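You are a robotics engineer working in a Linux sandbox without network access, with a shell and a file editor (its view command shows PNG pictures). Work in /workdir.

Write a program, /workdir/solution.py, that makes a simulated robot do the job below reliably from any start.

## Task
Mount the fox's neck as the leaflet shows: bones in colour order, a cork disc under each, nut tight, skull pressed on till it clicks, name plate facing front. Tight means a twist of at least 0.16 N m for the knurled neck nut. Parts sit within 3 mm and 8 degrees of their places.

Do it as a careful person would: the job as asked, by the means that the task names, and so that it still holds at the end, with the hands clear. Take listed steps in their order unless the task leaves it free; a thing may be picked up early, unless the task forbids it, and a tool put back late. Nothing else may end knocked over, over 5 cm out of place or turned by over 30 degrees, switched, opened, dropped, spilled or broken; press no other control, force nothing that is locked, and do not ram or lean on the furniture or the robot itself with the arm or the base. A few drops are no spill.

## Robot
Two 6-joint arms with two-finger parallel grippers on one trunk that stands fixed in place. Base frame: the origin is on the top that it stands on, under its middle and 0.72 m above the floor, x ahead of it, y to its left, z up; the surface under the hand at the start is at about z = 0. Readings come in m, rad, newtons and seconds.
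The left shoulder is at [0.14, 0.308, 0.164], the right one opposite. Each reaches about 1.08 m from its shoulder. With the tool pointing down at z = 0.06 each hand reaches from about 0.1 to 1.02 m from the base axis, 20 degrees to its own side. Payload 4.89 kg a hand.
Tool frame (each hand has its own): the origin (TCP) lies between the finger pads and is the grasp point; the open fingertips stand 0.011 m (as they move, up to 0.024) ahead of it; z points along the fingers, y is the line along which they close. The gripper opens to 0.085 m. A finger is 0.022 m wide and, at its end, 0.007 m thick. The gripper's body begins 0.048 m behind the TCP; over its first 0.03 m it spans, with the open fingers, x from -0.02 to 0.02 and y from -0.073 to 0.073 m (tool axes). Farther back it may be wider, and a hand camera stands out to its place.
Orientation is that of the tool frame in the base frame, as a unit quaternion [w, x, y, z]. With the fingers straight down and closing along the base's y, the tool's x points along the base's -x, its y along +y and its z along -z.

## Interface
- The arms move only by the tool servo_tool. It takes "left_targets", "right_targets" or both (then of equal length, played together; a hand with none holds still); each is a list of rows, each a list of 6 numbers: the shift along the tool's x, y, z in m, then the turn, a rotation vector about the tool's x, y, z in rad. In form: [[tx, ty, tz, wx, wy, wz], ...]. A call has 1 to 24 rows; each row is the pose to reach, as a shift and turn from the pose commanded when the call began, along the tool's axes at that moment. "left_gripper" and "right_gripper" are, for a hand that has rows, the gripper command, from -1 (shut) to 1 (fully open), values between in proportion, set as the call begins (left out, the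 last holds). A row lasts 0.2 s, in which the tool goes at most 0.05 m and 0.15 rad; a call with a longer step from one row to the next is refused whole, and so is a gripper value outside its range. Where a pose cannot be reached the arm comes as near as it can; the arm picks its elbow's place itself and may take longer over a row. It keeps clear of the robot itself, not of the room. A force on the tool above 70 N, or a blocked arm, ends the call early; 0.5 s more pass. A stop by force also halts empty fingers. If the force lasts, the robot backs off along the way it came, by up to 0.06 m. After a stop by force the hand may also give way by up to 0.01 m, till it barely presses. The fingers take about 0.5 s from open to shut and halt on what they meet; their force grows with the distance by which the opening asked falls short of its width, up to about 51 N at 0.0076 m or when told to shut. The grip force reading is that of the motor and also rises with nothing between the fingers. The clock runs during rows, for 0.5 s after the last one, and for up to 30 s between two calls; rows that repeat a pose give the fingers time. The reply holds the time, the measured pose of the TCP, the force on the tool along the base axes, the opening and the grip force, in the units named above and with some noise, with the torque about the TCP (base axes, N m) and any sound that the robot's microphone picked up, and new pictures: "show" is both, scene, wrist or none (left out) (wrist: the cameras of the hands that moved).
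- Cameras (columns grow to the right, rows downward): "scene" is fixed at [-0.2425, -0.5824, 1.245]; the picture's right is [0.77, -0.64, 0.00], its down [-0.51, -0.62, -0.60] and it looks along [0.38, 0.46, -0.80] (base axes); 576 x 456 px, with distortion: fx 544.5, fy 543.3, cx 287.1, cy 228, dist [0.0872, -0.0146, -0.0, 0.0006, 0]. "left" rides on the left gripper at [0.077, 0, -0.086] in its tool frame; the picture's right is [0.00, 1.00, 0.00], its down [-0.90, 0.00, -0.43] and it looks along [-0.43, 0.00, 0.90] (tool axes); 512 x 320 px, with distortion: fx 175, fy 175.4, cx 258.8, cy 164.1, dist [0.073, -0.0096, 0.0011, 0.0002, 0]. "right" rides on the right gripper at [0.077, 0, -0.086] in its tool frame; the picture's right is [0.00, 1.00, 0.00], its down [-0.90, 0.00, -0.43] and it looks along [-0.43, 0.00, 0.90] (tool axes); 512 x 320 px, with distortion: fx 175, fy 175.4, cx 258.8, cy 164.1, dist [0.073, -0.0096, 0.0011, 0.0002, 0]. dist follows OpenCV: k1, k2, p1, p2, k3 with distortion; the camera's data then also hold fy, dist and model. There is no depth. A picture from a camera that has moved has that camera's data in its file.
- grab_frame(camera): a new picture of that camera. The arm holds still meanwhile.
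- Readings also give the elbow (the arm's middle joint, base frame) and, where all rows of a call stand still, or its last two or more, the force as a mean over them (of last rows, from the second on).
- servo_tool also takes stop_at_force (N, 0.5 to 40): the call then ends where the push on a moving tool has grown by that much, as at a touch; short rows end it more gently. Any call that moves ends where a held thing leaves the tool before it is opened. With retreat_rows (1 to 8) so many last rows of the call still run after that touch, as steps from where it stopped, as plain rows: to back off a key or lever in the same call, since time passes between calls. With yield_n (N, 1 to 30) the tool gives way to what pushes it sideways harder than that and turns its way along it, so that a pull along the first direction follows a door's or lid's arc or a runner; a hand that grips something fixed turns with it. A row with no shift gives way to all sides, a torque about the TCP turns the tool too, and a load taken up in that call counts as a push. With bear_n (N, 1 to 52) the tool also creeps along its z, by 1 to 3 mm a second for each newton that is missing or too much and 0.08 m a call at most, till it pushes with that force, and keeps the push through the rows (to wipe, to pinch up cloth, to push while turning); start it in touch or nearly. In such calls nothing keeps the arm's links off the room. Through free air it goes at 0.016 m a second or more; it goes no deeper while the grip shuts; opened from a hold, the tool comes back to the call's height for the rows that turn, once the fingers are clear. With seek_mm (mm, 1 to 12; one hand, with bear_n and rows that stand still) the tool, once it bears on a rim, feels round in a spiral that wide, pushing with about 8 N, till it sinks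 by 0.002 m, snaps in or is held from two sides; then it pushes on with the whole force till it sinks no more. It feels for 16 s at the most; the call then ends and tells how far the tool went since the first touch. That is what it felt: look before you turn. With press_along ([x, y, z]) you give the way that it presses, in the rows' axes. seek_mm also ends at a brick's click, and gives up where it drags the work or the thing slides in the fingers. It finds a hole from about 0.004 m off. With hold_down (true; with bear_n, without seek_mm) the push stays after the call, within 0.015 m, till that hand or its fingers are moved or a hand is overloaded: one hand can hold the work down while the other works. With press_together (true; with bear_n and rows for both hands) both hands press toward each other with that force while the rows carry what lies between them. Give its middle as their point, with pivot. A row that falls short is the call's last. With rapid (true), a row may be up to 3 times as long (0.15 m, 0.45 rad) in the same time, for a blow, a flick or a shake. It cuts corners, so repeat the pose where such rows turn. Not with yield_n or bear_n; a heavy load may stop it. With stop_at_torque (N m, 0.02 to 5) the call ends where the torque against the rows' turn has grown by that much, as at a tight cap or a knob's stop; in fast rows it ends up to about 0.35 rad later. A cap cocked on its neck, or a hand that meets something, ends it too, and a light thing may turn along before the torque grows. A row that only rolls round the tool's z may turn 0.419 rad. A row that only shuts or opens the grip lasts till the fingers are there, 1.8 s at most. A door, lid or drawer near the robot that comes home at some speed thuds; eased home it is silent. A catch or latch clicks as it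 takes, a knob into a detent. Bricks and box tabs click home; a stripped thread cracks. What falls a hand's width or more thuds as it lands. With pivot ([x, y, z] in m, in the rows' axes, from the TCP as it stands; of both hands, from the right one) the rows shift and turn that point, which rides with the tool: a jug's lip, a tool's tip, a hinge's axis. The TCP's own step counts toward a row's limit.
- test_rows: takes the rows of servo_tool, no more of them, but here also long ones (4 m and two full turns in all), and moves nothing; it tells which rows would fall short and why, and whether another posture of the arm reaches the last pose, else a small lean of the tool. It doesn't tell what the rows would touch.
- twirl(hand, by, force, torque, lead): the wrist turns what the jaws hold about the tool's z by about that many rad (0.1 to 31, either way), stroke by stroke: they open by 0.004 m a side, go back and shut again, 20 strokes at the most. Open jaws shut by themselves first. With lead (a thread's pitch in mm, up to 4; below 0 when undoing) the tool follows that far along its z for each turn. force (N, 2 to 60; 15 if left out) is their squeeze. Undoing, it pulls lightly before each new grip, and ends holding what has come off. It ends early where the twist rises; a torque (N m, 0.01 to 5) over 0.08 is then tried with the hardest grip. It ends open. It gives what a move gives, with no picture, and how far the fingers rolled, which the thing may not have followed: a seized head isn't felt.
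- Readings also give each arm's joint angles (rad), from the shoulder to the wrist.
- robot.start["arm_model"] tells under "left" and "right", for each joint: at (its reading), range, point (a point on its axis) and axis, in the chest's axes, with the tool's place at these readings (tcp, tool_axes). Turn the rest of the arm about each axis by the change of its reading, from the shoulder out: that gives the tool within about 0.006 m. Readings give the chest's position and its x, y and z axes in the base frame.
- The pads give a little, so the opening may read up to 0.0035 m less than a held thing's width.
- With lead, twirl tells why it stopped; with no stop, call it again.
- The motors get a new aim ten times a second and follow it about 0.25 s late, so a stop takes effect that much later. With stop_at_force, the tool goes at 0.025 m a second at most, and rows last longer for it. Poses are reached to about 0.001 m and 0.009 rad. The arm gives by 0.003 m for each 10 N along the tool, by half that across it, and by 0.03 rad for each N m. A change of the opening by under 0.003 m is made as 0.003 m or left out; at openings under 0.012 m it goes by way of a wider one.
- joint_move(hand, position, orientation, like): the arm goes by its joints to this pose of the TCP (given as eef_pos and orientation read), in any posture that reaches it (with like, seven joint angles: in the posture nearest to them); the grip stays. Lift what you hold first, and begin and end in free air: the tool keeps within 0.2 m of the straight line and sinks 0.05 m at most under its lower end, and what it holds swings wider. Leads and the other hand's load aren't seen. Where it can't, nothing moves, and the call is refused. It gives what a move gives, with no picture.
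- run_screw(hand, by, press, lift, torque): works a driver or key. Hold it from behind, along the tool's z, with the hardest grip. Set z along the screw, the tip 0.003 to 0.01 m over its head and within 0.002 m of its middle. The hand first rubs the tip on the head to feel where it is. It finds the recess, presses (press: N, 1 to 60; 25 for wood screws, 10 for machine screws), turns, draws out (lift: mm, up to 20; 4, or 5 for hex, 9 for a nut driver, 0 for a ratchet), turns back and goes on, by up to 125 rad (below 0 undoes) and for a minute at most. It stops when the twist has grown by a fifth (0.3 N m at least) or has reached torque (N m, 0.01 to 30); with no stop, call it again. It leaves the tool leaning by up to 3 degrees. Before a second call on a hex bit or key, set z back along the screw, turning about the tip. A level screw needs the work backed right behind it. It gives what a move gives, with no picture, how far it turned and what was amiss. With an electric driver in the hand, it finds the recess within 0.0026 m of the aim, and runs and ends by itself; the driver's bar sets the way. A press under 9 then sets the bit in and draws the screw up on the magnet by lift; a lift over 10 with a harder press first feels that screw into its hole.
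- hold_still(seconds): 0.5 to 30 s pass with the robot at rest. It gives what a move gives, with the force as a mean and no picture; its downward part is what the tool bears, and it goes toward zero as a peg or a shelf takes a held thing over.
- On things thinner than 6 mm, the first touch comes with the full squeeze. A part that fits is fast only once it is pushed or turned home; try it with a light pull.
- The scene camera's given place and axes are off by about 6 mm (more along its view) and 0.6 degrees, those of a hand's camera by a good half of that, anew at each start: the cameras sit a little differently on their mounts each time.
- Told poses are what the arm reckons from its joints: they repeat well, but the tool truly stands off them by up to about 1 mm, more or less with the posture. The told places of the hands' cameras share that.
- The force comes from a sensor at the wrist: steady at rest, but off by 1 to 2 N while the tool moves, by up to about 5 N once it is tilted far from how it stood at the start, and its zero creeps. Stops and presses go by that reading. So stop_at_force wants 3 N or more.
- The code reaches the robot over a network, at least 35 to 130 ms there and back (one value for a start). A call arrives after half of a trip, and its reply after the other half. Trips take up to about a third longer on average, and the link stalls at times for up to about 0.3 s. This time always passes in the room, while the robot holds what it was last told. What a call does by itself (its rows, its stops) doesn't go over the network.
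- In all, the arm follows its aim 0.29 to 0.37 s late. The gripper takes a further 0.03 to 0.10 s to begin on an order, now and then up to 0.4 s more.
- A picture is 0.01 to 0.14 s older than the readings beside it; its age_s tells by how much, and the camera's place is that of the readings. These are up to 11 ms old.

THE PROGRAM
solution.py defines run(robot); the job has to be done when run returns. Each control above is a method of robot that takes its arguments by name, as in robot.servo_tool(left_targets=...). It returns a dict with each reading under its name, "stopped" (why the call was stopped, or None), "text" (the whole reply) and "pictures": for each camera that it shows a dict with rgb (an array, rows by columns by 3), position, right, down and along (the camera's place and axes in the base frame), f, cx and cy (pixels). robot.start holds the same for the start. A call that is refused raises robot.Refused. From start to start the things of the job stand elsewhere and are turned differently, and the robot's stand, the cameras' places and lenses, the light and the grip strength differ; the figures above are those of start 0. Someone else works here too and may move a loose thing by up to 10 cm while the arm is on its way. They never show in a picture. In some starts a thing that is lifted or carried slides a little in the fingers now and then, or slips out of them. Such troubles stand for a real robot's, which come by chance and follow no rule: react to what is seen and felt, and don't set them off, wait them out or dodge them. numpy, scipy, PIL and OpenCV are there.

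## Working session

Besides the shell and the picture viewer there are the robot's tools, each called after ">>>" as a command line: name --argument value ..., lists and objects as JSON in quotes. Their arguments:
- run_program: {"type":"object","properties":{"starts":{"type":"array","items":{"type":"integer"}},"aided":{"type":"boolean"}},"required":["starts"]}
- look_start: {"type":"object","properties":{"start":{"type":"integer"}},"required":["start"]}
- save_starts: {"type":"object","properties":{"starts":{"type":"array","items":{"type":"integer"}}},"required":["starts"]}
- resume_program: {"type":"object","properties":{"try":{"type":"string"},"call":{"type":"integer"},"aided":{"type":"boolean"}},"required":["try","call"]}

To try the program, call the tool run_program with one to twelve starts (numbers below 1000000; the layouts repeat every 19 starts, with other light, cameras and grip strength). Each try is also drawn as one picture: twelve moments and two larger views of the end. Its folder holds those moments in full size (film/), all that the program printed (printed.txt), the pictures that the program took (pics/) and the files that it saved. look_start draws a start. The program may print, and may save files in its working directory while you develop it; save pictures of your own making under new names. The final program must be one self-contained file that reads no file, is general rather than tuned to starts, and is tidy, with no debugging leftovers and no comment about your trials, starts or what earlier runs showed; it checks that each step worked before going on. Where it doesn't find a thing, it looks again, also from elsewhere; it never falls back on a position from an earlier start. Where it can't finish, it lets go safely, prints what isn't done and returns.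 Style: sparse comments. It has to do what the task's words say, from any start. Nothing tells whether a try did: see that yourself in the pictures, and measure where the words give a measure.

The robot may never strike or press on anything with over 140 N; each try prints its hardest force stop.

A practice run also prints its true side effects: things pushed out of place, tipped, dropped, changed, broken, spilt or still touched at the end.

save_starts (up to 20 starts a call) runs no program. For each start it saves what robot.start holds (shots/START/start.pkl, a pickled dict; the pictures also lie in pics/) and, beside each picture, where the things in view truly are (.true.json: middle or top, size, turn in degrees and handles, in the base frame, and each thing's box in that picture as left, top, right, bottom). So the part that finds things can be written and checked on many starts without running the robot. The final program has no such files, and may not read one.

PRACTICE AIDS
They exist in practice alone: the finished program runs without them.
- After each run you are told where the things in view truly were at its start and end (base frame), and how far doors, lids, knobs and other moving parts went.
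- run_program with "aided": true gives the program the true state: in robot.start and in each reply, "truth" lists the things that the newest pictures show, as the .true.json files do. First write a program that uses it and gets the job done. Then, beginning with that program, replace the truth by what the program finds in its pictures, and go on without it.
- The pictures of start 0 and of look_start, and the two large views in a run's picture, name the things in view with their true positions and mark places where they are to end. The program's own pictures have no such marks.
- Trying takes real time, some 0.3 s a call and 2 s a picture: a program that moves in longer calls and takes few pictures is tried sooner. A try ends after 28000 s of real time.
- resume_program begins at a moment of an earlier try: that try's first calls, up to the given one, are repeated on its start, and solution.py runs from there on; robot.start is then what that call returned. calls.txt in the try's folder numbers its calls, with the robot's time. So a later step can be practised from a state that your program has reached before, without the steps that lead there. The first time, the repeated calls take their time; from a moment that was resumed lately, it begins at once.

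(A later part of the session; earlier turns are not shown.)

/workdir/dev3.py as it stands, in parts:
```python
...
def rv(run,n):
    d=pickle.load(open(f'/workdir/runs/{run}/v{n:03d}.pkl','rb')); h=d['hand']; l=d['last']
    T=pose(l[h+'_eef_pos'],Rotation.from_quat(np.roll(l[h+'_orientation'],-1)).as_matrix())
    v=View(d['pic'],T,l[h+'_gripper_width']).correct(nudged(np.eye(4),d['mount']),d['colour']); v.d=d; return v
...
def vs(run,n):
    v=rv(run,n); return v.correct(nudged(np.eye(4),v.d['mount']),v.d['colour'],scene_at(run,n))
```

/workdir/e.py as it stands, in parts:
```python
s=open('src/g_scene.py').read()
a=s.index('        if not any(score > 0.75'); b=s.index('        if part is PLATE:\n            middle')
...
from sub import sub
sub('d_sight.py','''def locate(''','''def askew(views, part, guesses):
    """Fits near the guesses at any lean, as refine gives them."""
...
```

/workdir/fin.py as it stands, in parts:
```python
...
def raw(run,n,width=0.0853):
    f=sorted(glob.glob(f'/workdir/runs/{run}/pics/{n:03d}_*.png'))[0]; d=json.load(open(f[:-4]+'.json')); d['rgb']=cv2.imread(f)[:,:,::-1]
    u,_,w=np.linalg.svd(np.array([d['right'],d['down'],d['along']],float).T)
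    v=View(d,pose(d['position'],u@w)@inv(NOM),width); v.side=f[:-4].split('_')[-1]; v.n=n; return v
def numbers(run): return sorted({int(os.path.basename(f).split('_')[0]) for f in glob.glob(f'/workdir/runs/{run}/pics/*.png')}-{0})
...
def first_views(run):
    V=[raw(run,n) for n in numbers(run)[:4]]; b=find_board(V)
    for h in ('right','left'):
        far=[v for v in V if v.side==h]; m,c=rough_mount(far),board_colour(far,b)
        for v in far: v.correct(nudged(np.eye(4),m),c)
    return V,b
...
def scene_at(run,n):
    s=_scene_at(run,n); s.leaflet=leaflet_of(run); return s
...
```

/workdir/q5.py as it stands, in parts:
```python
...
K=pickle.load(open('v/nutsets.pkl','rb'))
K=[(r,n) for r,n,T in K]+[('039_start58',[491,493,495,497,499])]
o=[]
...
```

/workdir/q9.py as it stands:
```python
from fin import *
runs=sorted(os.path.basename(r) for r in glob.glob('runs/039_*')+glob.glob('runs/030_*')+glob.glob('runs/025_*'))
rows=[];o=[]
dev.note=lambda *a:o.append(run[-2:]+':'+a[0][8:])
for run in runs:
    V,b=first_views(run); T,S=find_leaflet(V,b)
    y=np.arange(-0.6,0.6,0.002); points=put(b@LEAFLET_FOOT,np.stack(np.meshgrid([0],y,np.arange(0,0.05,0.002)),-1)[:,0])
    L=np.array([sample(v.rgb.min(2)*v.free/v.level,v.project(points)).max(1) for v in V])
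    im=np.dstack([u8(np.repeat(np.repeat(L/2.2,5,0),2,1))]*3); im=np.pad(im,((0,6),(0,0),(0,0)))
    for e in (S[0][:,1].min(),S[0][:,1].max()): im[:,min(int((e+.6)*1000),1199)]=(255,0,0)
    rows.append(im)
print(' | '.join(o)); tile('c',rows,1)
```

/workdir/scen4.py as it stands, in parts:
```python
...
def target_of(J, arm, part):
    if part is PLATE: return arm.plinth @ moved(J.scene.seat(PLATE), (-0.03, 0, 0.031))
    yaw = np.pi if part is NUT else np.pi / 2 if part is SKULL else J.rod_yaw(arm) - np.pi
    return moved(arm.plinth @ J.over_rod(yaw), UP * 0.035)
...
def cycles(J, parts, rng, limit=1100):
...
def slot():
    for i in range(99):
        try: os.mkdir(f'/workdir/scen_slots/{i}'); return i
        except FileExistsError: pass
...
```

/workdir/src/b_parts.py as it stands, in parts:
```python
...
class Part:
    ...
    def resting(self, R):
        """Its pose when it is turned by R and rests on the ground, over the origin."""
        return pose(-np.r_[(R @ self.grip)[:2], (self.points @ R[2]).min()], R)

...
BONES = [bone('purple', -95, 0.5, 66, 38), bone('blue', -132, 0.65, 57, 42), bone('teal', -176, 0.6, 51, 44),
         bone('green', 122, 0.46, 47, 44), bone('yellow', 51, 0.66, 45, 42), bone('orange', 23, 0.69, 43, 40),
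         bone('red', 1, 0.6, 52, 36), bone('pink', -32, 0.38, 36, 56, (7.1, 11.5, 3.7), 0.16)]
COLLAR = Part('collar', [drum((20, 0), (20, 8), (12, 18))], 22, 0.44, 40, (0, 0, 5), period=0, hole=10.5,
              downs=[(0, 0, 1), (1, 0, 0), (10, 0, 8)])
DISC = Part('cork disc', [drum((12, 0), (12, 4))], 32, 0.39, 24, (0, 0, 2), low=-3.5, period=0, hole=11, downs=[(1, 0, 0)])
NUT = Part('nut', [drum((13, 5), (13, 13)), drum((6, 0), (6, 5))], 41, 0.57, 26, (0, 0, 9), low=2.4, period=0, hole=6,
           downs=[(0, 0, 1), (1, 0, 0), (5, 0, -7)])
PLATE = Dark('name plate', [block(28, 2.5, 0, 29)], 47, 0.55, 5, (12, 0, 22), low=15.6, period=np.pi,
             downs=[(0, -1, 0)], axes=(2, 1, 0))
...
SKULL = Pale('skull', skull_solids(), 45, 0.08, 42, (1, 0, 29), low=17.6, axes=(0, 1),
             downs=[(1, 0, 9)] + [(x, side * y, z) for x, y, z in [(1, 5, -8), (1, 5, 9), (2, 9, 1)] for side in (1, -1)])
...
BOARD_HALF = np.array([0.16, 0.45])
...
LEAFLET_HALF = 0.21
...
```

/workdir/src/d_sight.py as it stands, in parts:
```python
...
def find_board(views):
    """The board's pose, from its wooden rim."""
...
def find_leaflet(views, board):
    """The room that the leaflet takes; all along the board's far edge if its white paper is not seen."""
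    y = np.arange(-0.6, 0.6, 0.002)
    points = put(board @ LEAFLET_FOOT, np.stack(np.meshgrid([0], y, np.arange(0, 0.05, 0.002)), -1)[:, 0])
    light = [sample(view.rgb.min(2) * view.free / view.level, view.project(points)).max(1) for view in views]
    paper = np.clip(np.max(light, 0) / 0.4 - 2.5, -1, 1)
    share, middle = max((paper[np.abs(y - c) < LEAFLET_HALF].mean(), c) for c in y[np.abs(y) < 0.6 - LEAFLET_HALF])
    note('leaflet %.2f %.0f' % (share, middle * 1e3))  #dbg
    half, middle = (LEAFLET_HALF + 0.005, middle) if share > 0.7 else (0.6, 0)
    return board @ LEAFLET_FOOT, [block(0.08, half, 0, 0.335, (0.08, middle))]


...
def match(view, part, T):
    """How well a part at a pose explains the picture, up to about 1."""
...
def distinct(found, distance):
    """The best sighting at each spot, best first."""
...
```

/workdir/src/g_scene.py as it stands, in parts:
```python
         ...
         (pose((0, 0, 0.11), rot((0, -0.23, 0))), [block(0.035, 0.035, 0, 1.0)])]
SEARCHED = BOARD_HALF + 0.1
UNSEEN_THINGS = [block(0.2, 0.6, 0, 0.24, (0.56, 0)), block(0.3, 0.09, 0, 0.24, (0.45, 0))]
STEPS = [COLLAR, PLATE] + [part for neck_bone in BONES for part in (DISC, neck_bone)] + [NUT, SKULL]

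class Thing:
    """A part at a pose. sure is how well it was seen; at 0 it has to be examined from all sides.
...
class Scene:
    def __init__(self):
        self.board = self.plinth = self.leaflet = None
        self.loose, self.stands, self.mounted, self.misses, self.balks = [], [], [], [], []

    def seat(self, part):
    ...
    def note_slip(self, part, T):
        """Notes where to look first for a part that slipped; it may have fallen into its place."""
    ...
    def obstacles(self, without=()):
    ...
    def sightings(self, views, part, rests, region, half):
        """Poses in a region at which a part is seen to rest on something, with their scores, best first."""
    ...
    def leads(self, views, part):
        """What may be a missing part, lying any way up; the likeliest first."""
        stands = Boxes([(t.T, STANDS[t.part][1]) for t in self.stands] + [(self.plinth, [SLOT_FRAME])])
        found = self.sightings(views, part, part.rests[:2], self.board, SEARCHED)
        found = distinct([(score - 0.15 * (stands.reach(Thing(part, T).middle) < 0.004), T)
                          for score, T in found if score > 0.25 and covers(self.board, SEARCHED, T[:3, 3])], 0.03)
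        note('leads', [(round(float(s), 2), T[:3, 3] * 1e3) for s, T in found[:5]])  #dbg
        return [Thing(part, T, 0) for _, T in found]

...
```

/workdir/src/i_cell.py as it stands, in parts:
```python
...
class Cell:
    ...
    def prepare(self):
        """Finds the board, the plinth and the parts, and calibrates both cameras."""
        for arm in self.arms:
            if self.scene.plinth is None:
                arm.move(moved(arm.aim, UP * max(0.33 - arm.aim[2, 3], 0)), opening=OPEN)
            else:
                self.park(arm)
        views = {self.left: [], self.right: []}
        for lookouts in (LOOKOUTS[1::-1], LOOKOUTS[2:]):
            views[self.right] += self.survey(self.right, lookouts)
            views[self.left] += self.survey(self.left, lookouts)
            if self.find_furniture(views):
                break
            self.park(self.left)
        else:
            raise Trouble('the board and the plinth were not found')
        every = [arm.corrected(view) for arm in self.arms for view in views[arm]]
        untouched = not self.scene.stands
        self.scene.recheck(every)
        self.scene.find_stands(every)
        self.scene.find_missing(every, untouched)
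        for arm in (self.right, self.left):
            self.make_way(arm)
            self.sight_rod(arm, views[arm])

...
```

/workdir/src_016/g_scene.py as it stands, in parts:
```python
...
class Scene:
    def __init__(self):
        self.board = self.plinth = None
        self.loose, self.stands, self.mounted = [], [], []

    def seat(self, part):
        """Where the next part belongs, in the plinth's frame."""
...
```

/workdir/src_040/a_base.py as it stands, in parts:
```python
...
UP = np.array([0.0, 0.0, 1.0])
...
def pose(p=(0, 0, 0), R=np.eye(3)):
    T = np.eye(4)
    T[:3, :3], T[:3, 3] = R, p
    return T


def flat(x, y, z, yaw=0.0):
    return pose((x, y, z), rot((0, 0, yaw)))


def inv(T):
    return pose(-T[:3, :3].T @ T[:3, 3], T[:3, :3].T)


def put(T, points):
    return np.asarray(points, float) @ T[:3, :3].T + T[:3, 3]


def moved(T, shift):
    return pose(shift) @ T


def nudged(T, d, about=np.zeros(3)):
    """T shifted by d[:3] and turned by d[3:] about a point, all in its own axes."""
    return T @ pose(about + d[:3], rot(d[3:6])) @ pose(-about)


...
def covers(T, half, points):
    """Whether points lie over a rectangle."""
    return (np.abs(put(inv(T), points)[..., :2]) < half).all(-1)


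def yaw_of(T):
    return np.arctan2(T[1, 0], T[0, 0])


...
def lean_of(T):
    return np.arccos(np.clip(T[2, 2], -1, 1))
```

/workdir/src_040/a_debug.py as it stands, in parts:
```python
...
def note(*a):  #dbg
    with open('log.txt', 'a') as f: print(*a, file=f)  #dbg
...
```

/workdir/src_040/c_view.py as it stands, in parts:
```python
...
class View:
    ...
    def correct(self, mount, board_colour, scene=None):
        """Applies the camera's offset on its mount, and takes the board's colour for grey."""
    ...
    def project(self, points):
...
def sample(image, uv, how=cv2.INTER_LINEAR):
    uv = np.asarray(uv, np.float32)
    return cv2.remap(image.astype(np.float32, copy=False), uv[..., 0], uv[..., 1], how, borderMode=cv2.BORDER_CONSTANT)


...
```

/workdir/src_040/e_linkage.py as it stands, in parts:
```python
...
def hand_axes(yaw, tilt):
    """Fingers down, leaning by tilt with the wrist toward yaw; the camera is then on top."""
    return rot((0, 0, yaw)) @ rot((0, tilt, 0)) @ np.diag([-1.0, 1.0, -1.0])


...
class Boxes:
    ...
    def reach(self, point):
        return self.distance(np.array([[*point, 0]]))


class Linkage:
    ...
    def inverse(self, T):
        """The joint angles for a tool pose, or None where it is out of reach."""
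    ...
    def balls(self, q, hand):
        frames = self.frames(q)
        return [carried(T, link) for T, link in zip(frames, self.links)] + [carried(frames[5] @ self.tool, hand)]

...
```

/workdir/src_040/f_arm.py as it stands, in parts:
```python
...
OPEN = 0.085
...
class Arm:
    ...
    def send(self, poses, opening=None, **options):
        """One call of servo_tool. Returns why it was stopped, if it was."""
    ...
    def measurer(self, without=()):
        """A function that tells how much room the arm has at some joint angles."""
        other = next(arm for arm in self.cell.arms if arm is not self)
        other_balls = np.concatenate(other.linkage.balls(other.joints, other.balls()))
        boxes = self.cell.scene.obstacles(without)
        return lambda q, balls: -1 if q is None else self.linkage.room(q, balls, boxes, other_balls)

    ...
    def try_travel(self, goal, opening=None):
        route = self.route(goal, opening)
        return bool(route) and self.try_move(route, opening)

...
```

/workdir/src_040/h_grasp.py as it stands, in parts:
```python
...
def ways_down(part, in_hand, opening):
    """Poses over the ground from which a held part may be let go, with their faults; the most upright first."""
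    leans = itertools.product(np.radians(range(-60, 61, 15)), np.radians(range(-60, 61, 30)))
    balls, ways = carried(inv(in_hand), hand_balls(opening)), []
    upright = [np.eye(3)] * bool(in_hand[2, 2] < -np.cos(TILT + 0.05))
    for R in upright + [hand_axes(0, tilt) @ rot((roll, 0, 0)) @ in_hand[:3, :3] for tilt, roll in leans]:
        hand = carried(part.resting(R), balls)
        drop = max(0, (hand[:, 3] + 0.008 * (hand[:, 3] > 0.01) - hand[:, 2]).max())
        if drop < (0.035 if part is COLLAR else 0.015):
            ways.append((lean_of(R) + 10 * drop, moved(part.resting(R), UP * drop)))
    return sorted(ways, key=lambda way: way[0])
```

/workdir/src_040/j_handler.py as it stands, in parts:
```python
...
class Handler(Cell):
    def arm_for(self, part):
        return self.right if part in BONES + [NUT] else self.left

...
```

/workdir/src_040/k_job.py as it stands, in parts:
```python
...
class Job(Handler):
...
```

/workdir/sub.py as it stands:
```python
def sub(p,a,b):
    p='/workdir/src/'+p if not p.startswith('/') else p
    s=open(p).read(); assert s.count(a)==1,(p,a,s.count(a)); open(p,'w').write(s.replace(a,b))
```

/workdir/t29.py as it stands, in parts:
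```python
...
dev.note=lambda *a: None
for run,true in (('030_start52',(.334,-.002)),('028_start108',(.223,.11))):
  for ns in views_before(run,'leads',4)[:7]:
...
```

View /workdir/v/c.png

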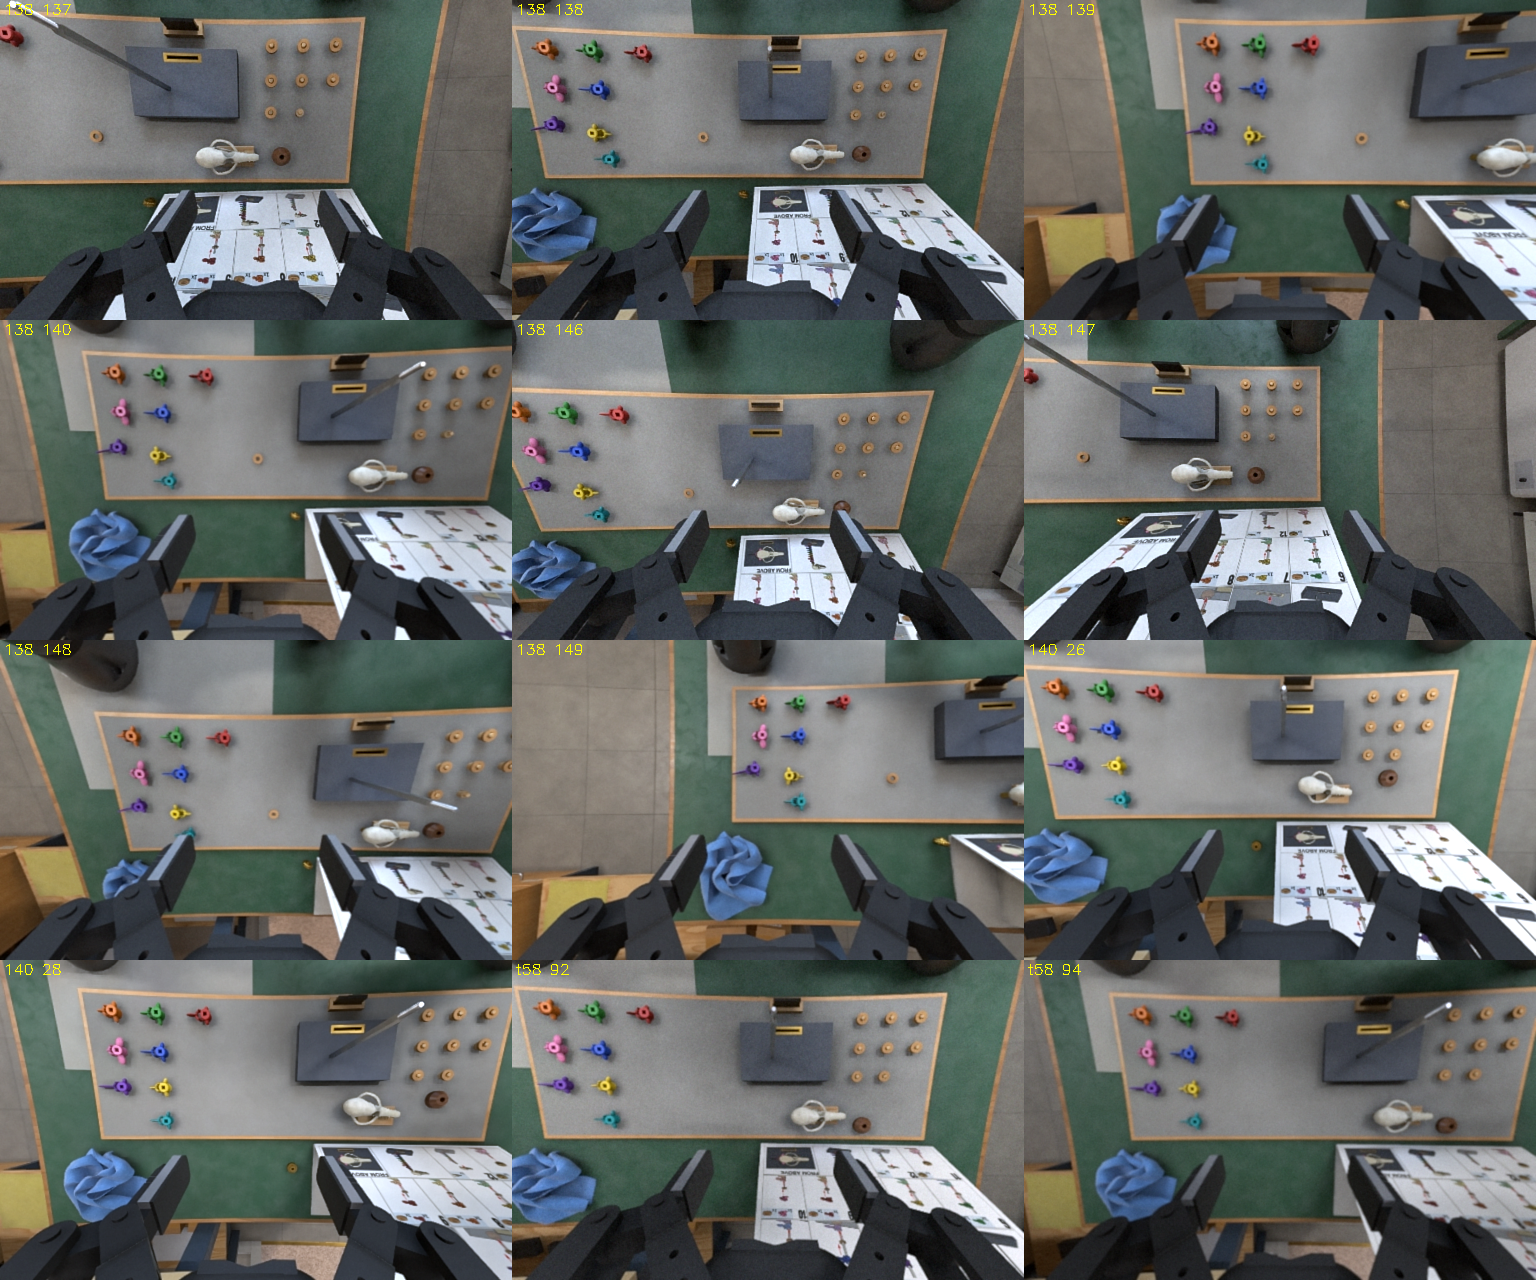

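```bash
cd /workdir && ls runs/025_start31/pics | grep png | head -12 | tr '\n' ' '; python - <<'E'
from sub import sub
sub('/workdir/fin.py','''    V=[raw(run,n) for n in numbers(run)[:4]]; b=find_board(V)
''','''    if os.path.exists(f'/workdir/runs/{run}/v004.pkl'):
        V=[rv(run,n) for n in (1,2,3,4)]
        for v in V: v.side=v.d['hand']
    else: V=[raw(run,n) for n in numbers(run)[:4]]
    b=find_board(V)
''')
E
time python q9.py 2>&1 | tail -n 8 | cut -c1-1500
```

```text
31:1.00 264 | 32:1.00 266 | 33:1.00 238 | 34:1.00 266 | 35:0.97 264 | 36:0.99 250 | 37:1.00 256 | 38:1.00 266 | 39:1.00 258 | 40:1.00 270 | 41:1.00 256 | 42:0.99 274 | 43:0.95 252 | 44:1.00 206 | 45:0.98 284 | 46:1.00 272 | 47:0.99 244 | 48:1.00 294 | 49:1.00 264 | 50:1.00 272 | 51:1.00 262 | 52:1.00 234 | 53:1.00 266 | 54:0.99 260 | 55:0.98 254 | 56:1.00 250 | 57:0.99 256 | 58:0.98 268 | 59:1.00 264 | 60:1.00 264 | 61:1.00 284 | 62:0.98 256 | 63:1.00 212 | 64:1.00 282 | 65:1.00 260 | 66:1.00 238ls: cannot access 'runs/025_start31/pics': No such file or directory

real	0m32.298s
user	0m31.990s
sys	0m0.174s
```

View /workdir/v/c.png

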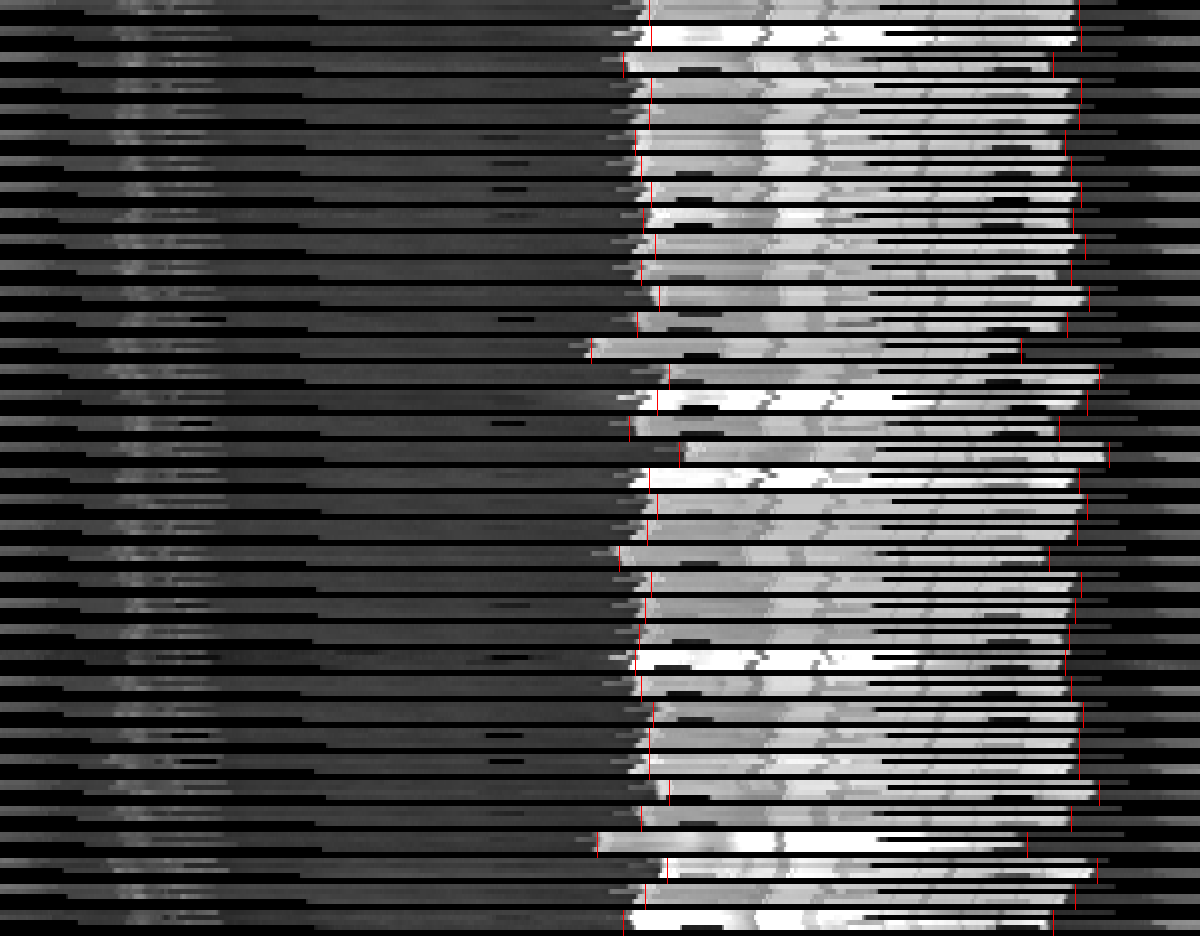

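```bash
cd /workdir && python - <<'E'
from sub import sub
sub('d_sight.py','''    light = [sample(view.rgb.min(2) * view.free / view.level, view.project(points)).max(1) for view in views]
    paper = np.clip(np.max(light, 0) / 0.4 - 2.5, -1, 1)
''','''    light = np.array([sample(v.rgb.min(2) * v.free / v.level, v.project(points)).max(1) for v in views])
    aside = np.array([y - put(inv(board), v.T[:3, 3])[1] for v in views])
    paper = np.average(np.clip(2 * light - 1.5, 0, 1), 0, ((light > 0.1) + 1e-6) / (0.1 ** 4 + aside ** 4))
''')
sub('d_sight.py','(LEAFLET_HALF + 0.005, middle) if share > 0.7','(LEAFLET_HALF + 0.005, middle) if share > 0.85')
sub('g_scene.py','''        found = self.sightings(views, part, part.rests[:2], self.board, SEARCHED)
''','''        half = SEARCHED if part.period else ROLLED
        found = self.sightings(views, part, part.rests[:2 if part.period else 3], self.board, half)
''')
sub('g_scene.py','covers(self.board, SEARCHED, T[:3, 3])','covers(self.board, half, T[:3, 3])')
sub('g_scene.py','''SEARCHED = BOARD_HALF + 0.1
''','''SEARCHED = BOARD_HALF + 0.1
ROLLED = BOARD_HALF + (0.2, 0.1)
''')
sub('h_grasp.py','''        if drop < (0.035 if part is COLLAR else 0.015):
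            ways.append((lean_of(R) + 10 * drop, moved(part.resting(R), UP * drop)))''','''        topples = part is COLLAR and lean_of(R) > 1.12
        if drop < (0.035 if part is COLLAR else 0.015):
            ways.append((lean_of(R) + 10 * drop + topples, moved(part.resting(R), UP * drop)))''')
E
python q9.py 2>&1 | tail -n 8 | cut -c1-1500
cat > q10.py <<'E'
from fin import *
import time
for run,ns in (('040_start138',[137,138,139,140]),('040_start138',[146,147,148,149]),('040_start140',[25,26,27,28]),('040_start58',[91,92,93,94]),('040_start58',[110,111,112,113])):
    V=[vs(run,n) for n in ns]
    for part in [NUT,COLLAR,DISC,SKULL,PLATE]+BONES[:6]:
        s=scene_at(run,ns[-1]); s.misses=[]; t=time.time(); L=[]
        dev.note=lambda *a:L.extend(a[1]) if a[0]=='leads' else None
        s.leads(V,part)
        if L: print(run[-3:],ns[0],part.name,'%.1fs'%(time.time()-t),[(a,b.round().astype(int).tolist()) for a,b in L[:4]])
E
python q10.py 2>&1 | cut -c1-200 | head -50
```

```text
31:1.00 254 | 32:1.00 252 | 33:0.90 236 | 34:0.97 254 | 35:0.99 256 | 36:0.91 246 | 37:0.89 246 | 38:0.98 256 | 39:0.88 258 | 40:1.00 256 | 41:0.91 246 | 42:1.00 264 | 43:0.88 248 | 44:0.99 204 | 45:0.92 284 | 46:0.97 258 | 47:0.91 244 | 48:0.98 294 | 49:0.96 252 | 50:1.00 260 | 51:1.00 252 | 52:0.91 218 | 53:1.00 254 | 54:0.92 252 | 55:0.89 252 | 56:0.88 246 | 57:0.90 244 | 58:0.89 266 | 59:1.00 258 | 60:1.00 254 | 61:0.97 278 | 62:0.97 254 | 63:0.95 202 | 64:0.92 270 | 65:1.00 252 | 66:0.89 238
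138 137 nut 9.6s [(0.77, [526, 17, 13]), (0.5, [242, 125, 46]), (0.38, [388, -294, 22]), (0.34, [242, 85, 46])]
138 137 collar 5.6s [(0.41, [216, -384, 29])]
138 137 cork disc 11.9s [(0.8, [483, 388, 12]), (0.75, [483, 34, 12]), (0.74, [483, 85, 12]), (0.74, [481, -408, 21])]
138 137 skull 25.7s [(0.37, [152, -443, 9]), (0.37, [327, -459, 9]), (0.33, [144, -460, 48]), (0.32, [159, -104, 57])]
138 137 name plate 5.0s [(0.43, [140, -405, 3]), (0.4, [202, 91, 33]), (0.39, [355, 106, 9]), (0.34, [168, 100, 3])]
138 137 blue bone 3.8s [(0.28, [533, -457, 13])]
138 137 green bone 4.9s [(0.3, [568, 17, 0])]
138 137 orange bone 5.8s [(0.38, [428, 281, 22])]
138 146 nut 8.7s [(0.67, [537, 4, 13]), (0.45, [253, 121, 46]), (0.41, [253, 86, 46]), (0.37, [380, -300, 22])]
138 146 collar 7.1s [(0.53, [417, 282, 29]), (0.47, [227, -387, 29]), (0.28, [482, -36, 20]), (0.28, [481, -316, 29])]
138 146 cork disc 11.5s [(0.67, [488, 21, 12]), (0.65, [486, 81, 12]), (0.64, [489, -71, 12]), (0.62, [488, -159, 21])]
138 146 skull 22.5s [(0.34, [194, -443, 48]), (0.33, [149, -474, 9]), (0.32, [588, -3, 48]), (0.32, [330, -477, 0])]
138 146 name plate 5.1s [(0.43, [93, -352, 3]), (0.41, [245, 113, 33]), (0.35, [78, 379, 3]), (0.32, [110, 388, 3])]
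138 146 blue bone 3.7s [(0.3, [537, -474, 0])]
138 146 orange bone 6.7s [(0.28, [447, 304, 22])]
140 25 nut 9.2s [(0.69, [556, 8, 13]), (0.53, [243, 130, 46]), (0.51, [243, 85, 46]), (0.28, [496, 85, 13])]
140 25 collar 5.5s [(0.5, [216, -379, 29]), (0.42, [449, 214, 29])]
140 25 cork disc 11.6s [(0.81, [484, 77, 12]), (0.77, [485, 427, 12]), (0.74, [485, 244, 12]), (0.74, [484, 289, 12])]
140 25 skull 22.6s [(0.35, [324, -457, 0]), (0.33, [205, 409, 9]), (0.3, [216, 432, 57]), (0.27, [185, -390, 9])]
140 25 name plate 5.5s [(0.41, [383, -298, 12]), (0.38, [170, 98, 3]), (0.36, [356, 138, 9]), (0.35, [295, 99, 33])]
140 25 blue bone 3.9s [(0.39, [519, -478, 13]), (0.27, [556, -416, 0])]
140 25 yellow bone 3.7s [(0.4, [559, 21, 13])]
140 25 orange bone 5.7s [(0.27, [395, 324, 22])]
t58 91 nut 9.1s [(0.59, [242, 125, 46]), (0.5, [241, 83, 46]), (0.35, [240, 139, 9]), (0.33, [478, 400, 22])]
t58 91 collar 5.9s [(0.52, [220, -378, 29])]
t58 91 cork disc 11.6s [(0.79, [484, -13, 12]), (0.76, [484, 378, 12]), (0.76, [486, -400, 21]), (0.74, [483, 110, 12])]
t58 91 skull 22.9s [(0.37, [325, -459, 9]), (0.36, [151, -102, 48]), (0.36, [316, -460, 57]), (0.32, [273, -439, 57])]
t58 91 name plate 5.1s [(0.46, [140, -408, 3]), (0.43, [384, -297, 12]), (0.37, [132, 414, 0]), (0.35, [356, 166, 9])]
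t58 91 blue bone 3.9s [(0.35, [532, -462, 13])]
t58 91 orange bone 5.1s [(0.39, [454, 297, 22])]
t58 110 nut 8.2s [(0.5, [240, 90, 46]), (0.34, [229, 109, 22]), (0.22, [453, 222, 22]), (0.13, [188, 87, 22])]
t58 110 collar 6.9s [(0.67, [220, -388, 29]), (0.29, [481, 390, 20]), (0.29, [81, -405, 20]), (0.28, [482, -24, 20])]
t58 110 cork disc 11.1s [(0.64, [488, -119, 12]), (0.62, [488, -161, 21]), (0.61, [488, -85, 12]), (0.6, [176, 289, 12])]
t58 110 skull 21.9s [(0.38, [240, -477, 0]), (0.33, [267, -475, 48]), (0.3, [329, -477, 0]), (0.3, [172, -101, 57])]
t58 110 name plate 5.4s [(0.57, [246, 109, 33]), (0.47, [383, -298, 12]), (0.39, [203, 91, 33]), (0.33, [355, 166, 9])]
t58 110 blue bone 4.0s [(0.27, [554, -501, 0]), (0.26, [554, -408, 13])]
t58 110 orange bone 6.4s [(0.28, [441, 283, 22])]
```

```bash
cd /workdir && python - <<'E'
from sub import sub
sub('d_sight.py','if share > 0.85','if share > 0.75')
sub('b_parts.py','downs=[(0, 0, 1), (1, 0, 0), (5, 0, -7)])','downs=[(1, 0, 0), (0, 0, 1), (5, 0, -7)])')
sub('g_scene.py','part.rests[:2 if part.period else 3]','part.rests[:2]')
sub('g_scene.py','''        found = distinct([(score - 0.15 * (stands.reach(Thing(part, T).middle) < 0.004), T)
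                          for score, T in found if score > 0.25 and covers(self.board, half, T[:3, 3])], 0.03)
''','''
        def familiar(T):
            earlier = max([0] + [match(view, part, T) for view in self.first_views])
            return 0.7 * earlier + 0.1 * (stands.reach(Thing(part, T).middle) < 0.004)

        found = distinct([(score - familiar(T), T) for score, T in found
                          if score > 0.25 and covers(self.board, half, T[:3, 3])], 0.03)
''')
sub('g_scene.py','''        """What may be a missing part, lying any way up; the likeliest first."""''','''        """What may be a missing part, lying any way up; first what is most like it and was not there before."""''')
sub('g_scene.py','''        self.loose, self.stands, self.mounted, self.misses, self.balks = [], [], [], [], []
''','''        self.loose, self.stands, self.mounted = [], [], []
        self.first_views, self.misses, self.balks = [], [], []
''')
sub('i_cell.py','''        untouched = not self.scene.stands
''','''        untouched = not self.scene.stands
        self.scene.first_views = self.scene.first_views or every
''')
sub('/workdir/q10.py','s.misses=[]; t=','s.misses=[]; s.first_views=F; t=')
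sub('/workdir/q10.py','    V=[vs(run,n) for n in ns]\n','''    V=[vs(run,n) for n in ns]; s=scene_at(run,ns[-1]); F=[rv(run,n) for n in (1,2,3,4)]
    for v in F:
        w=next(w for w in V if w.d['hand']==v.d['hand']); v.correct(nudged(np.eye(4),w.d['mount']),w.d['colour'],s)
''')
E
cat > q11.py <<'E'
from fin import *
for run in ('039_start58','025_start39','039_start61','025_start42','039_start64','030_start45','030_start46','039_start65','025_start33','030_start52'):
    V,b=first_views(run); T,S=find_leaflet(V,b); print(run,(b[:2,3]*1e3).round(),np.degrees(yaw_of(b)).round(),(put(T,np.r_[0,S[0][:,1].mean(),0])*1e3).round())
E
python q11.py 2>&1 | head -12 & python q10.py 2>&1 | cut -c1-200 | head -50; wait
```

```text
039_start58 [330.   2.] 0.0 [500. 268.   0.]
025_start39 [326.   6.] 0.0 [496. 264.   0.]
039_start61 [334.  -6.] 0.0 [504. 272.   0.]
025_start42 [326.  -2.] 0.0 [496. 262.   0.]
039_start64 [330.   2.] 0.0 [500. 272.   0.]
030_start45 [334.   2.] 0.0 [504. 286.   0.]
030_start46 [330.  -6.] 0.0 [500. 252.   0.]
039_start65 [326.   2.] 0.0 [496. 254.   0.]
025_start33 [330.  -6.] 0.0 [500. 230.   0.]
030_start52 [330.   6.] 0.0 [500. 224.   0.]
138 137 nut 7.8s [(0.77, [526, 17, 13]), (0.18, [242, 125, 46]), (0.17, [480, 327, 13]), (0.13, [495, 269, 22])]
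138 137 cork disc 12.4s [(0.35, [482, 391, 21]), (0.28, [535, 9, 12]), (0.26, [479, 437, 9]), (0.25, [252, 81, 45])]
138 137 skull 23.2s [(0.17, [166, -90, 9]), (0.15, [189, -169, 57]), (0.15, [159, -104, 57]), (0.13, [187, -179, 0])]
138 137 name plate 5.7s [(0.08, [355, 106, 9]), (0.08, [140, -405, 3]), (0.08, [227, 74, 33]), (0.05, [354, 172, 9])]
138 137 blue bone 3.8s [(0.09, [533, -457, 13])]
138 137 green bone 4.8s [(0.29, [568, 17, 0])]
138 137 orange bone 5.5s [(0.2, [428, 281, 22])]
138 146 nut 7.1s [(0.67, [537, 4, 13]), (0.44, [253, 121, 46]), (0.31, [253, 86, 46]), (0.23, [380, -300, 22])]
138 146 cork disc 13.0s [(0.55, [477, 441, 21]), (0.54, [246, 443, 12]), (0.53, [238, 130, 45]), (0.52, [174, 161, 21])]
138 146 skull 22.7s [(0.25, [588, -3, 48]), (0.18, [330, -474, 9]), (0.18, [149, -474, 9]), (0.16, [209, -468, 57])]
138 146 name plate 5.8s [(0.36, [93, -352, 3]), (0.31, [245, 113, 33]), (0.3, [78, 379, 3]), (0.27, [538, 19, 0])]
138 146 blue bone 4.0s [(0.07, [537, -474, 0])]
138 146 orange bone 6.9s [(0.23, [447, 304, 22])]
140 25 nut 7.8s [(0.69, [556, 8, 13]), (0.31, [243, 85, 46]), (0.13, [496, 85, 13]), (0.11, [446, 179, 22])]
140 25 cork disc 12.9s [(0.32, [441, 197, 21]), (0.28, [485, 427, 12]), (0.28, [485, 379, 12]), (0.27, [444, 234, 9])]
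140 25 skull 22.0s [(0.08, [216, 432, 57]), (0.08, [205, 409, 9]), (0.07, [185, -390, 9]), (0.07, [324, -457, 0])]
140 25 name plate 6.7s [(0.26, [573, -1, 3]), (0.26, [554, 33, 3]), (0.21, [295, 99, 33]), (0.1, [170, 98, 3])]
140 25 blue bone 4.4s [(0.11, [534, -473, 0]), (0.08, [556, -416, 0])]
140 25 yellow bone 3.9s [(0.4, [559, 21, 13])]
140 25 orange bone 5.9s [(0.22, [395, 324, 22])]
t58 91 nut 8.9s [(0.37, [242, 125, 46]), (0.22, [478, 400, 22]), (0.18, [362, -305, 22]), (0.16, [240, 139, 9])]
t58 91 cork disc 14.8s [(0.31, [484, -13, 12]), (0.3, [484, 378, 12]), (0.28, [483, 110, 12]), (0.27, [482, 423, 21])]
t58 91 skull 24.0s [(0.18, [151, -102, 48]), (0.17, [154, -95, 0]), (0.11, [180, -405, 0]), (0.08, [322, -459, 0])]
t58 91 name plate 6.0s [(0.18, [290, 95, 33]), (0.14, [132, 414, 0]), (0.1, [140, -408, 3]), (0.06, [137, 377, 0])]
t58 91 blue bone 4.2s [(0.16, [538, -440, 0])]
t58 91 orange bone 5.2s [(0.15, [454, 297, 22])]
t58 110 nut 7.4s [(0.26, [240, 90, 46]), (0.25, [453, 222, 22]), (0.11, [229, 109, 22])]
t58 110 cork disc 14.2s [(0.59, [174, 162, 21]), (0.59, [173, 282, 21]), (0.58, [412, -446, 21]), (0.55, [193, -445, 21])]
t58 110 skull 22.7s [(0.25, [574, 9, 48]), (0.23, [245, -474, 9]), (0.2, [333, -475, 9]), (0.17, [172, -101, 57])]
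t58 110 name plate 6.7s [(0.36, [246, 109, 33]), (0.33, [78, -462, 0]), (0.22, [295, 93, 33]), (0.15, [486, 318, 0])]
t58 110 blue bone 3.9s [(0.18, [554, -408, 13]), (0.05, [554, -501, 0])]
t58 110 orange bone 6.7s [(0.17, [441, 283, 22])]
```

```bash
cd /workdir && python - <<'E'
from sub import sub
sub('d_sight.py','(LEAFLET_HALF + 0.005, middle)','(LEAFLET_HALF + 0.008, middle)')
E
cat > scen8.py <<'E'
_drop = drop
def drop(J, part, home, rng):
    arm = J.arm_for(part); s = J.scene; T0 = target_of(J, arm, part)
    spot = J.spots.pop(0) if part is not COLLAR else None
    for k in range(3000):
        if part is COLLAR:
            p = np.r_[rng.uniform(0.33, 0.45), rng.uniform(-0.05, 0.4), rng.uniform(0.05, 0.08)]
            if s.obstacles().reach(p * [1, 1, 0.3]) < 0.03: continue
            goal = pose(p, hand_axes(rng.uniform(-3, 3), -0.95))
        else:
            p = np.r_[spot, 0.03 + k * 0.0002]
            goal = pose(p, hand_axes(rng.uniform(-3, 3), rng.uniform(-0.3, 0.9)))
        if arm.measurer()(arm.linkage.inverse(goal), arm.balls()) > 0.008 and arm.try_travel(goal): break
    closed, arm.part = arm.opening, None; T = arm.part_pose
    note('DROP', part.name, T[:3, 3] * 1e3)
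    arm.send([moved(arm.aim, UP * 0.004 * k) for k in (1, 2, 3)], min(arm.grasp.width + 0.012, OPEN)); arm.send([moved(arm.aim, UP * 0.03)] * 2)
    s.note_slip(part, T if part is COLLAR else flat(0.37, -0.03, 0.1))
def run(robot):
    n = slot(); J = Job(robot); J.one_disc = True; J.prepare(); note('SCENARIO', n); rng = np.random.default_rng(n + 60)
    plan, J.spots = [([NUT] * 5, [(0.535, 0.015), (0.65, -0.08), (0.51, -0.15), (0.6, 0.0), (0.13, -0.05)]),
                     ([COLLAR] * 7, []),
                     ([DISC, BONES[2], NUT, DISC, BONES[1], DISC], [(0.55, -0.02), (0.53, -0.28), (0.56, -0.3), (0.13, 0.12), (0.52, -0.33), (0.35, 0.49)]),
                     ([COLLAR] * 3 + [NUT] * 4, [(0.57, 0.01), (0.52, -0.02), (0.14, 0.03), (0.66, -0.2)])][n % 4]
    cycles(J, plan, rng, 1200)
E
./build.sh "scen4.py scen8.py"; rm -rf scen_slots; mkdir scen_slots; chmod 777 scen_slots; df -h /workdir | tail -n 1
```

```text
2287 solution.py
/dev/vda        252G  8.1G   74G  10% /
```

>>> run_program --starts '[142,143,144,145]' --aided true

```text
start 142: the program crashed; ended at 1301 s after 489 calls; force stops 0; side effects: none; picture: runs/041_start142/film.png
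truly, at the start (base frame, m): slate plinth middle [0.29, 0.11, 0.126], turned -90.0 degrees; wooden collar middle [0.395, 0.298, 0.018], turned -26.0 degrees; cork disc middle [0.22, 0.275, 0.02], turned -90.0 degrees; purple neck bone middle [0.367, -0.401, 0.018], turned -90.0 degrees; blue neck bone middle [0.291, -0.308, 0.018], turned -90.0 degrees; teal neck bone middle [0.443, -0.305, 0.018], turned -90.0 degrees; cork disc middle [0.28, 0.275, 0.02], turned -90.0 degrees; green neck bone middle [0.215, -0.303, 0.018], turned -90.0 degrees; cork disc middle [0.28, 0.335, 0.02], turned -90.0 degrees; yellow neck bone middle [0.367, -0.302, 0.018], turned -90.0 degrees; cork disc middle [0.28, 0.395, 0.02], turned -90.0 degrees; orange neck bone middle [0.215, -0.389, 0.018], turned -90.0 degrees; cork disc middle [0.34, 0.275, 0.02], turned -90.0 degrees; red neck bone middle [0.215, -0.206, 0.018], turned -90.0 degrees; cork disc middle [0.34, 0.335, 0.02], turned -90.0 degrees; pink neck bone middle [0.291, -0.386, 0.018], turned -90.0 degrees
truly, at the end (base frame, m): slate plinth middle [0.29, 0.11, 0.126], turned -90.0 degrees; wooden collar middle [0.395, 0.298, 0.018], turned -26.0 degrees; cork disc middle [0.22, 0.275, 0.02], turned -90.0 degrees; purple neck bone middle [0.367, -0.401, 0.018], turned -90.0 degrees; cork disc middle [0.22, 0.335, 0.02], turned -90.0 degrees; blue neck bone middle [0.291, -0.308, 0.018], turned -90.0 degrees; cork disc middle [0.22, 0.395, 0.02], turned -90.0 degrees; teal neck bone middle [0.275, -0.091, 0.018], turned -59.0 degrees; cork disc middle [0.28, 0.275, 0.02], turned -90.0 degrees; green neck bone middle [0.215, -0.303, 0.018], turned -90.0 degrees; cork disc middle [0.28, 0.335, 0.02], turned -90.0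 degrees; yellow neck bone middle [0.367, -0.302, 0.018], turned -90.0 degrees; cork disc middle [0.28, 0.395, 0.02], turned -90.0 degrees; orange neck bone middle [0.215, -0.389, 0.018], turned -90.0 degrees; cork disc middle [0.34, 0.275, 0.02], turned -90.0 degrees; red neck bone middle [0.215, -0.206, 0.018], turned -90.0 degrees
Traceback (most recent call last):
  File "solution.py", line 2287, in run
    cycles(J, plan, rng, 1200)
    ~~~~~~^^^^^^^^^^^^^^^^^^^^
  File "solution.py", line 2219, in cycles
    J.until = 1e9; homes.setdefault(part, J.whereabouts(part).T[:3, 3].copy())
                                          ~~~~~~~~~~~~~^^^^^^
  File "solution.py", line 2258, in whereabouts
    raise Trouble('disc not made out')
<run_path>.Trouble: disc not made out

start 143: the program ran to its end; ended at 995 s after 426 calls; force stops 0; side effects: vixen collar is still touched; picture: runs/041_start143/film.png
truly, at the start (base frame, m): slate plinth middle [0.29, 0.11, 0.126], turned -90.0 degrees; wooden collar middle [0.372, 0.423, 0.018], turned 65.0 degrees; cork disc middle [0.22, 0.275, 0.02], turned -90.0 degrees; purple neck bone middle [0.367, -0.401, 0.018], turned -90.0 degrees; cork disc middle [0.22, 0.335, 0.02], turned -90.0 degrees; blue neck bone middle [0.291, -0.308, 0.018], turned -90.0 degrees; cork disc middle [0.22, 0.395, 0.02], turned -90.0 degrees; teal neck bone middle [0.443, -0.305, 0.018], turned -90.0 degrees; cork disc middle [0.28, 0.275, 0.02], turned -90.0 degrees; green neck bone middle [0.215, -0.303, 0.018], turned -90.0 degrees; cork disc middle [0.28, 0.335, 0.02], turned -90.0 degrees; yellow neck bone middle [0.367, -0.302, 0.018], turned -90.0 degrees; cork disc middle [0.28, 0.395, 0.02], turned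 -90.0 degrees; orange neck bone middle [0.215, -0.389, 0.018], turned -90.0 degrees; cork disc middle [0.34, 0.275, 0.02], turned -90.0 degrees; red neck bone middle [0.215, -0.206, 0.018], turned -90.0 degrees
truly, at the end (base frame, m): slate plinth middle [0.29, 0.11, 0.126], turned -90.0 degrees; wooden collar middle [0.301, 0.08, 0.286], turned -170.0 degrees; cork disc middle [0.22, 0.275, 0.02], turned -90.0 degrees; purple neck bone middle [0.367, -0.401, 0.018], turned -90.0 degrees; cork disc middle [0.22, 0.335, 0.02], turned -90.0 degrees; blue neck bone middle [0.291, -0.308, 0.018], turned -90.0 degrees; cork disc middle [0.22, 0.395, 0.02], turned -90.0 degrees; teal neck bone middle [0.443, -0.305, 0.018], turned -90.0 degrees; cork disc middle [0.28, 0.275, 0.02], turned -90.0 degrees; green neck bone middle [0.215, -0.303, 0.018], turned -90.0 degrees; cork disc middle [0.28, 0.335, 0.02], turned -90.0 degrees; yellow neck bone middle [0.367, -0.302, 0.018], turned -90.0 degrees; cork disc middle [0.28, 0.395, 0.02], turned -90.0 degrees; orange neck bone middle [0.215, -0.389, 0.018], turned -90.0 degrees; cork disc middle [0.34, 0.275, 0.02], turned -90.0 degrees; red neck bone middle [0.215, -0.206, 0.018], turned -90.0 degrees

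start 144: the program ran to its end; ended at 683 s after 282 calls; force stops 5, the hardest at 178 N; side effects: none; picture: runs/041_start144/film.png
truly, at the start (base frame, m): slate plinth middle [0.29, 0.11, 0.126], turned -90.0 degrees; wooden collar middle [0.397, 0.334, 0.018], turned 73.0 degrees; cork disc middle [0.22, 0.275, 0.02], turned -90.0 degrees; purple neck bone middle [0.367, -0.401, 0.018], turned -90.0 degrees; cork disc middle [0.22, 0.335, 0.02], turned -90.0 degrees; blue neck bone middle [0.291, -0.308, 0.018], turned -90.0 degrees; cork disc middle [0.22, 0.395, 0.02], turned -90.0 degrees; teal neck bone middle [0.46, -0.314, 0.018], turned -70.0 degrees; cork disc middle [0.28, 0.275, 0.02], turned -90.0 degrees; green neck bone middle [0.215, -0.303, 0.018], turned -90.0 degrees; cork disc middle [0.28, 0.335, 0.02], turned -90.0 degrees; yellow neck bone middle [0.357, -0.307, 0.018], turned 157.0 degrees; cork disc middle [0.28, 0.395, 0.02], turned -90.0 degrees; orange neck bone middle [0.215, -0.389, 0.018], turned -90.0 degrees; cork disc middle [0.34, 0.275, 0.02], turned -90.0 degrees; red neck bone middle [0.215, -0.206, 0.018], turned -90.0 degrees
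truly, at the end (base frame, m): slate plinth middle [0.29, 0.11, 0.126], turned -90.0 degrees; wooden collar middle [0.397, 0.334, 0.018], turned 73.0 degrees; cork disc middle [0.22, 0.275, 0.02], turned -90.0 degrees; purple neck bone middle [0.367, -0.401, 0.018], turned -90.0 degrees; cork disc middle [0.22, 0.335, 0.02], turned -90.0 degrees; blue neck bone middle [0.291, -0.308, 0.018], turned -90.0 degrees; cork disc middle [0.22, 0.395, 0.02], turned -90.0 degrees; teal neck bone middle [0.46, -0.314, 0.018], turned -70.0 degrees; cork disc middle [0.28, 0.275, 0.02], turned -90.0 degrees; green neck bone middle [0.215, -0.303, 0.018], turned -90.0 degrees; cork disc middle [0.28, 0.335, 0.02], turned -90.0 degrees; yellow neck bone middle [0.357, -0.307, 0.018], turned 157.0 degrees; cork disc middle [0.28, 0.395, 0.02], turned -90.0 degrees; orange neck bone middle [0.215, -0.389, 0.018], turned -90.0 degrees; cork disc middle [0.34, 0.275, 0.02], turned -90.0 degrees; red neck bone middle [0.215, -0.206, 0.018], turned -90.0 degrees

start 145: the program ran to its end; ended at 975 s after 411 calls; force stops 1, the hardest at 89 N; side effects: vixen nut is still touched; picture: runs/041_start145/film.png
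truly, at the start (base frame, m): slate plinth middle [0.29, 0.11, 0.126], turned -90.0 degrees; wooden collar middle [0.413, 0.412, 0.018], turned -28.0 degrees; cork disc middle [0.22, 0.275, 0.02], turned -90.0 degrees; purple neck bone middle [0.367, -0.401, 0.018], turned -90.0 degrees; cork disc middle [0.22, 0.335, 0.02], turned -90.0 degrees; blue neck bone middle [0.291, -0.308, 0.018], turned -90.0 degrees; cork disc middle [0.22, 0.395, 0.02], turned -90.0 degrees; teal neck bone middle [0.443, -0.305, 0.018], turned -90.0 degrees; cork disc middle [0.28, 0.275, 0.02], turned -90.0 degrees; green neck bone middle [0.215, -0.303, 0.018], turned -90.0 degrees; cork disc middle [0.28, 0.335, 0.02], turned -90.0 degrees; yellow neck bone middle [0.367, -0.302, 0.018], turned -90.0 degrees; cork disc middle [0.28, 0.395, 0.02], turned -90.0 degrees; orange neck bone middle [0.215, -0.389, 0.018], turned -90.0 degrees; cork disc middle [0.34, 0.275, 0.02], turned -90.0 degrees; red neck bone middle [0.215, -0.206, 0.018], turned -90.0 degrees
truly, at the end (base frame, m): slate plinth middle [0.29, 0.11, 0.126], turned -90.0 degrees; wooden collar middle [0.297, -0.08, 0.018], turned 12.0 degrees; cork disc middle [0.22, 0.275, 0.02], turned -90.0 degrees; purple neck bone middle [0.368, -0.402, 0.018], turned -92.0 degrees; cork disc middle [0.22, 0.335, 0.02], turned -90.0 degrees; blue neck bone middle [0.291, -0.308, 0.018], turned -90.0 degrees; cork disc middle [0.22, 0.395, 0.02], turned -90.0 degrees; teal neck bone middle [0.443, -0.305, 0.018], turned -90.0 degrees; cork disc middle [0.28, 0.275, 0.02], turned -90.0 degrees; green neck bone middle [0.215, -0.303, 0.018], turned -90.0 degrees; cork disc middle [0.28, 0.335, 0.02], turned -90.0 degrees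; yellow neck bone middle [0.367, -0.302, 0.018], turned -90.0 degrees; cork disc middle [0.28, 0.395, 0.02], turned -90.0 degrees; orange neck bone middle [0.215, -0.389, 0.018], turned -90.0 degrees; cork disc middle [0.34, 0.275, 0.02], turned -90.0 degrees; red neck bone middle [0.215, -0.206, 0.018], turned -90.0 degrees
drop: it slipped out of the fingers
drop: the right arm met something
```

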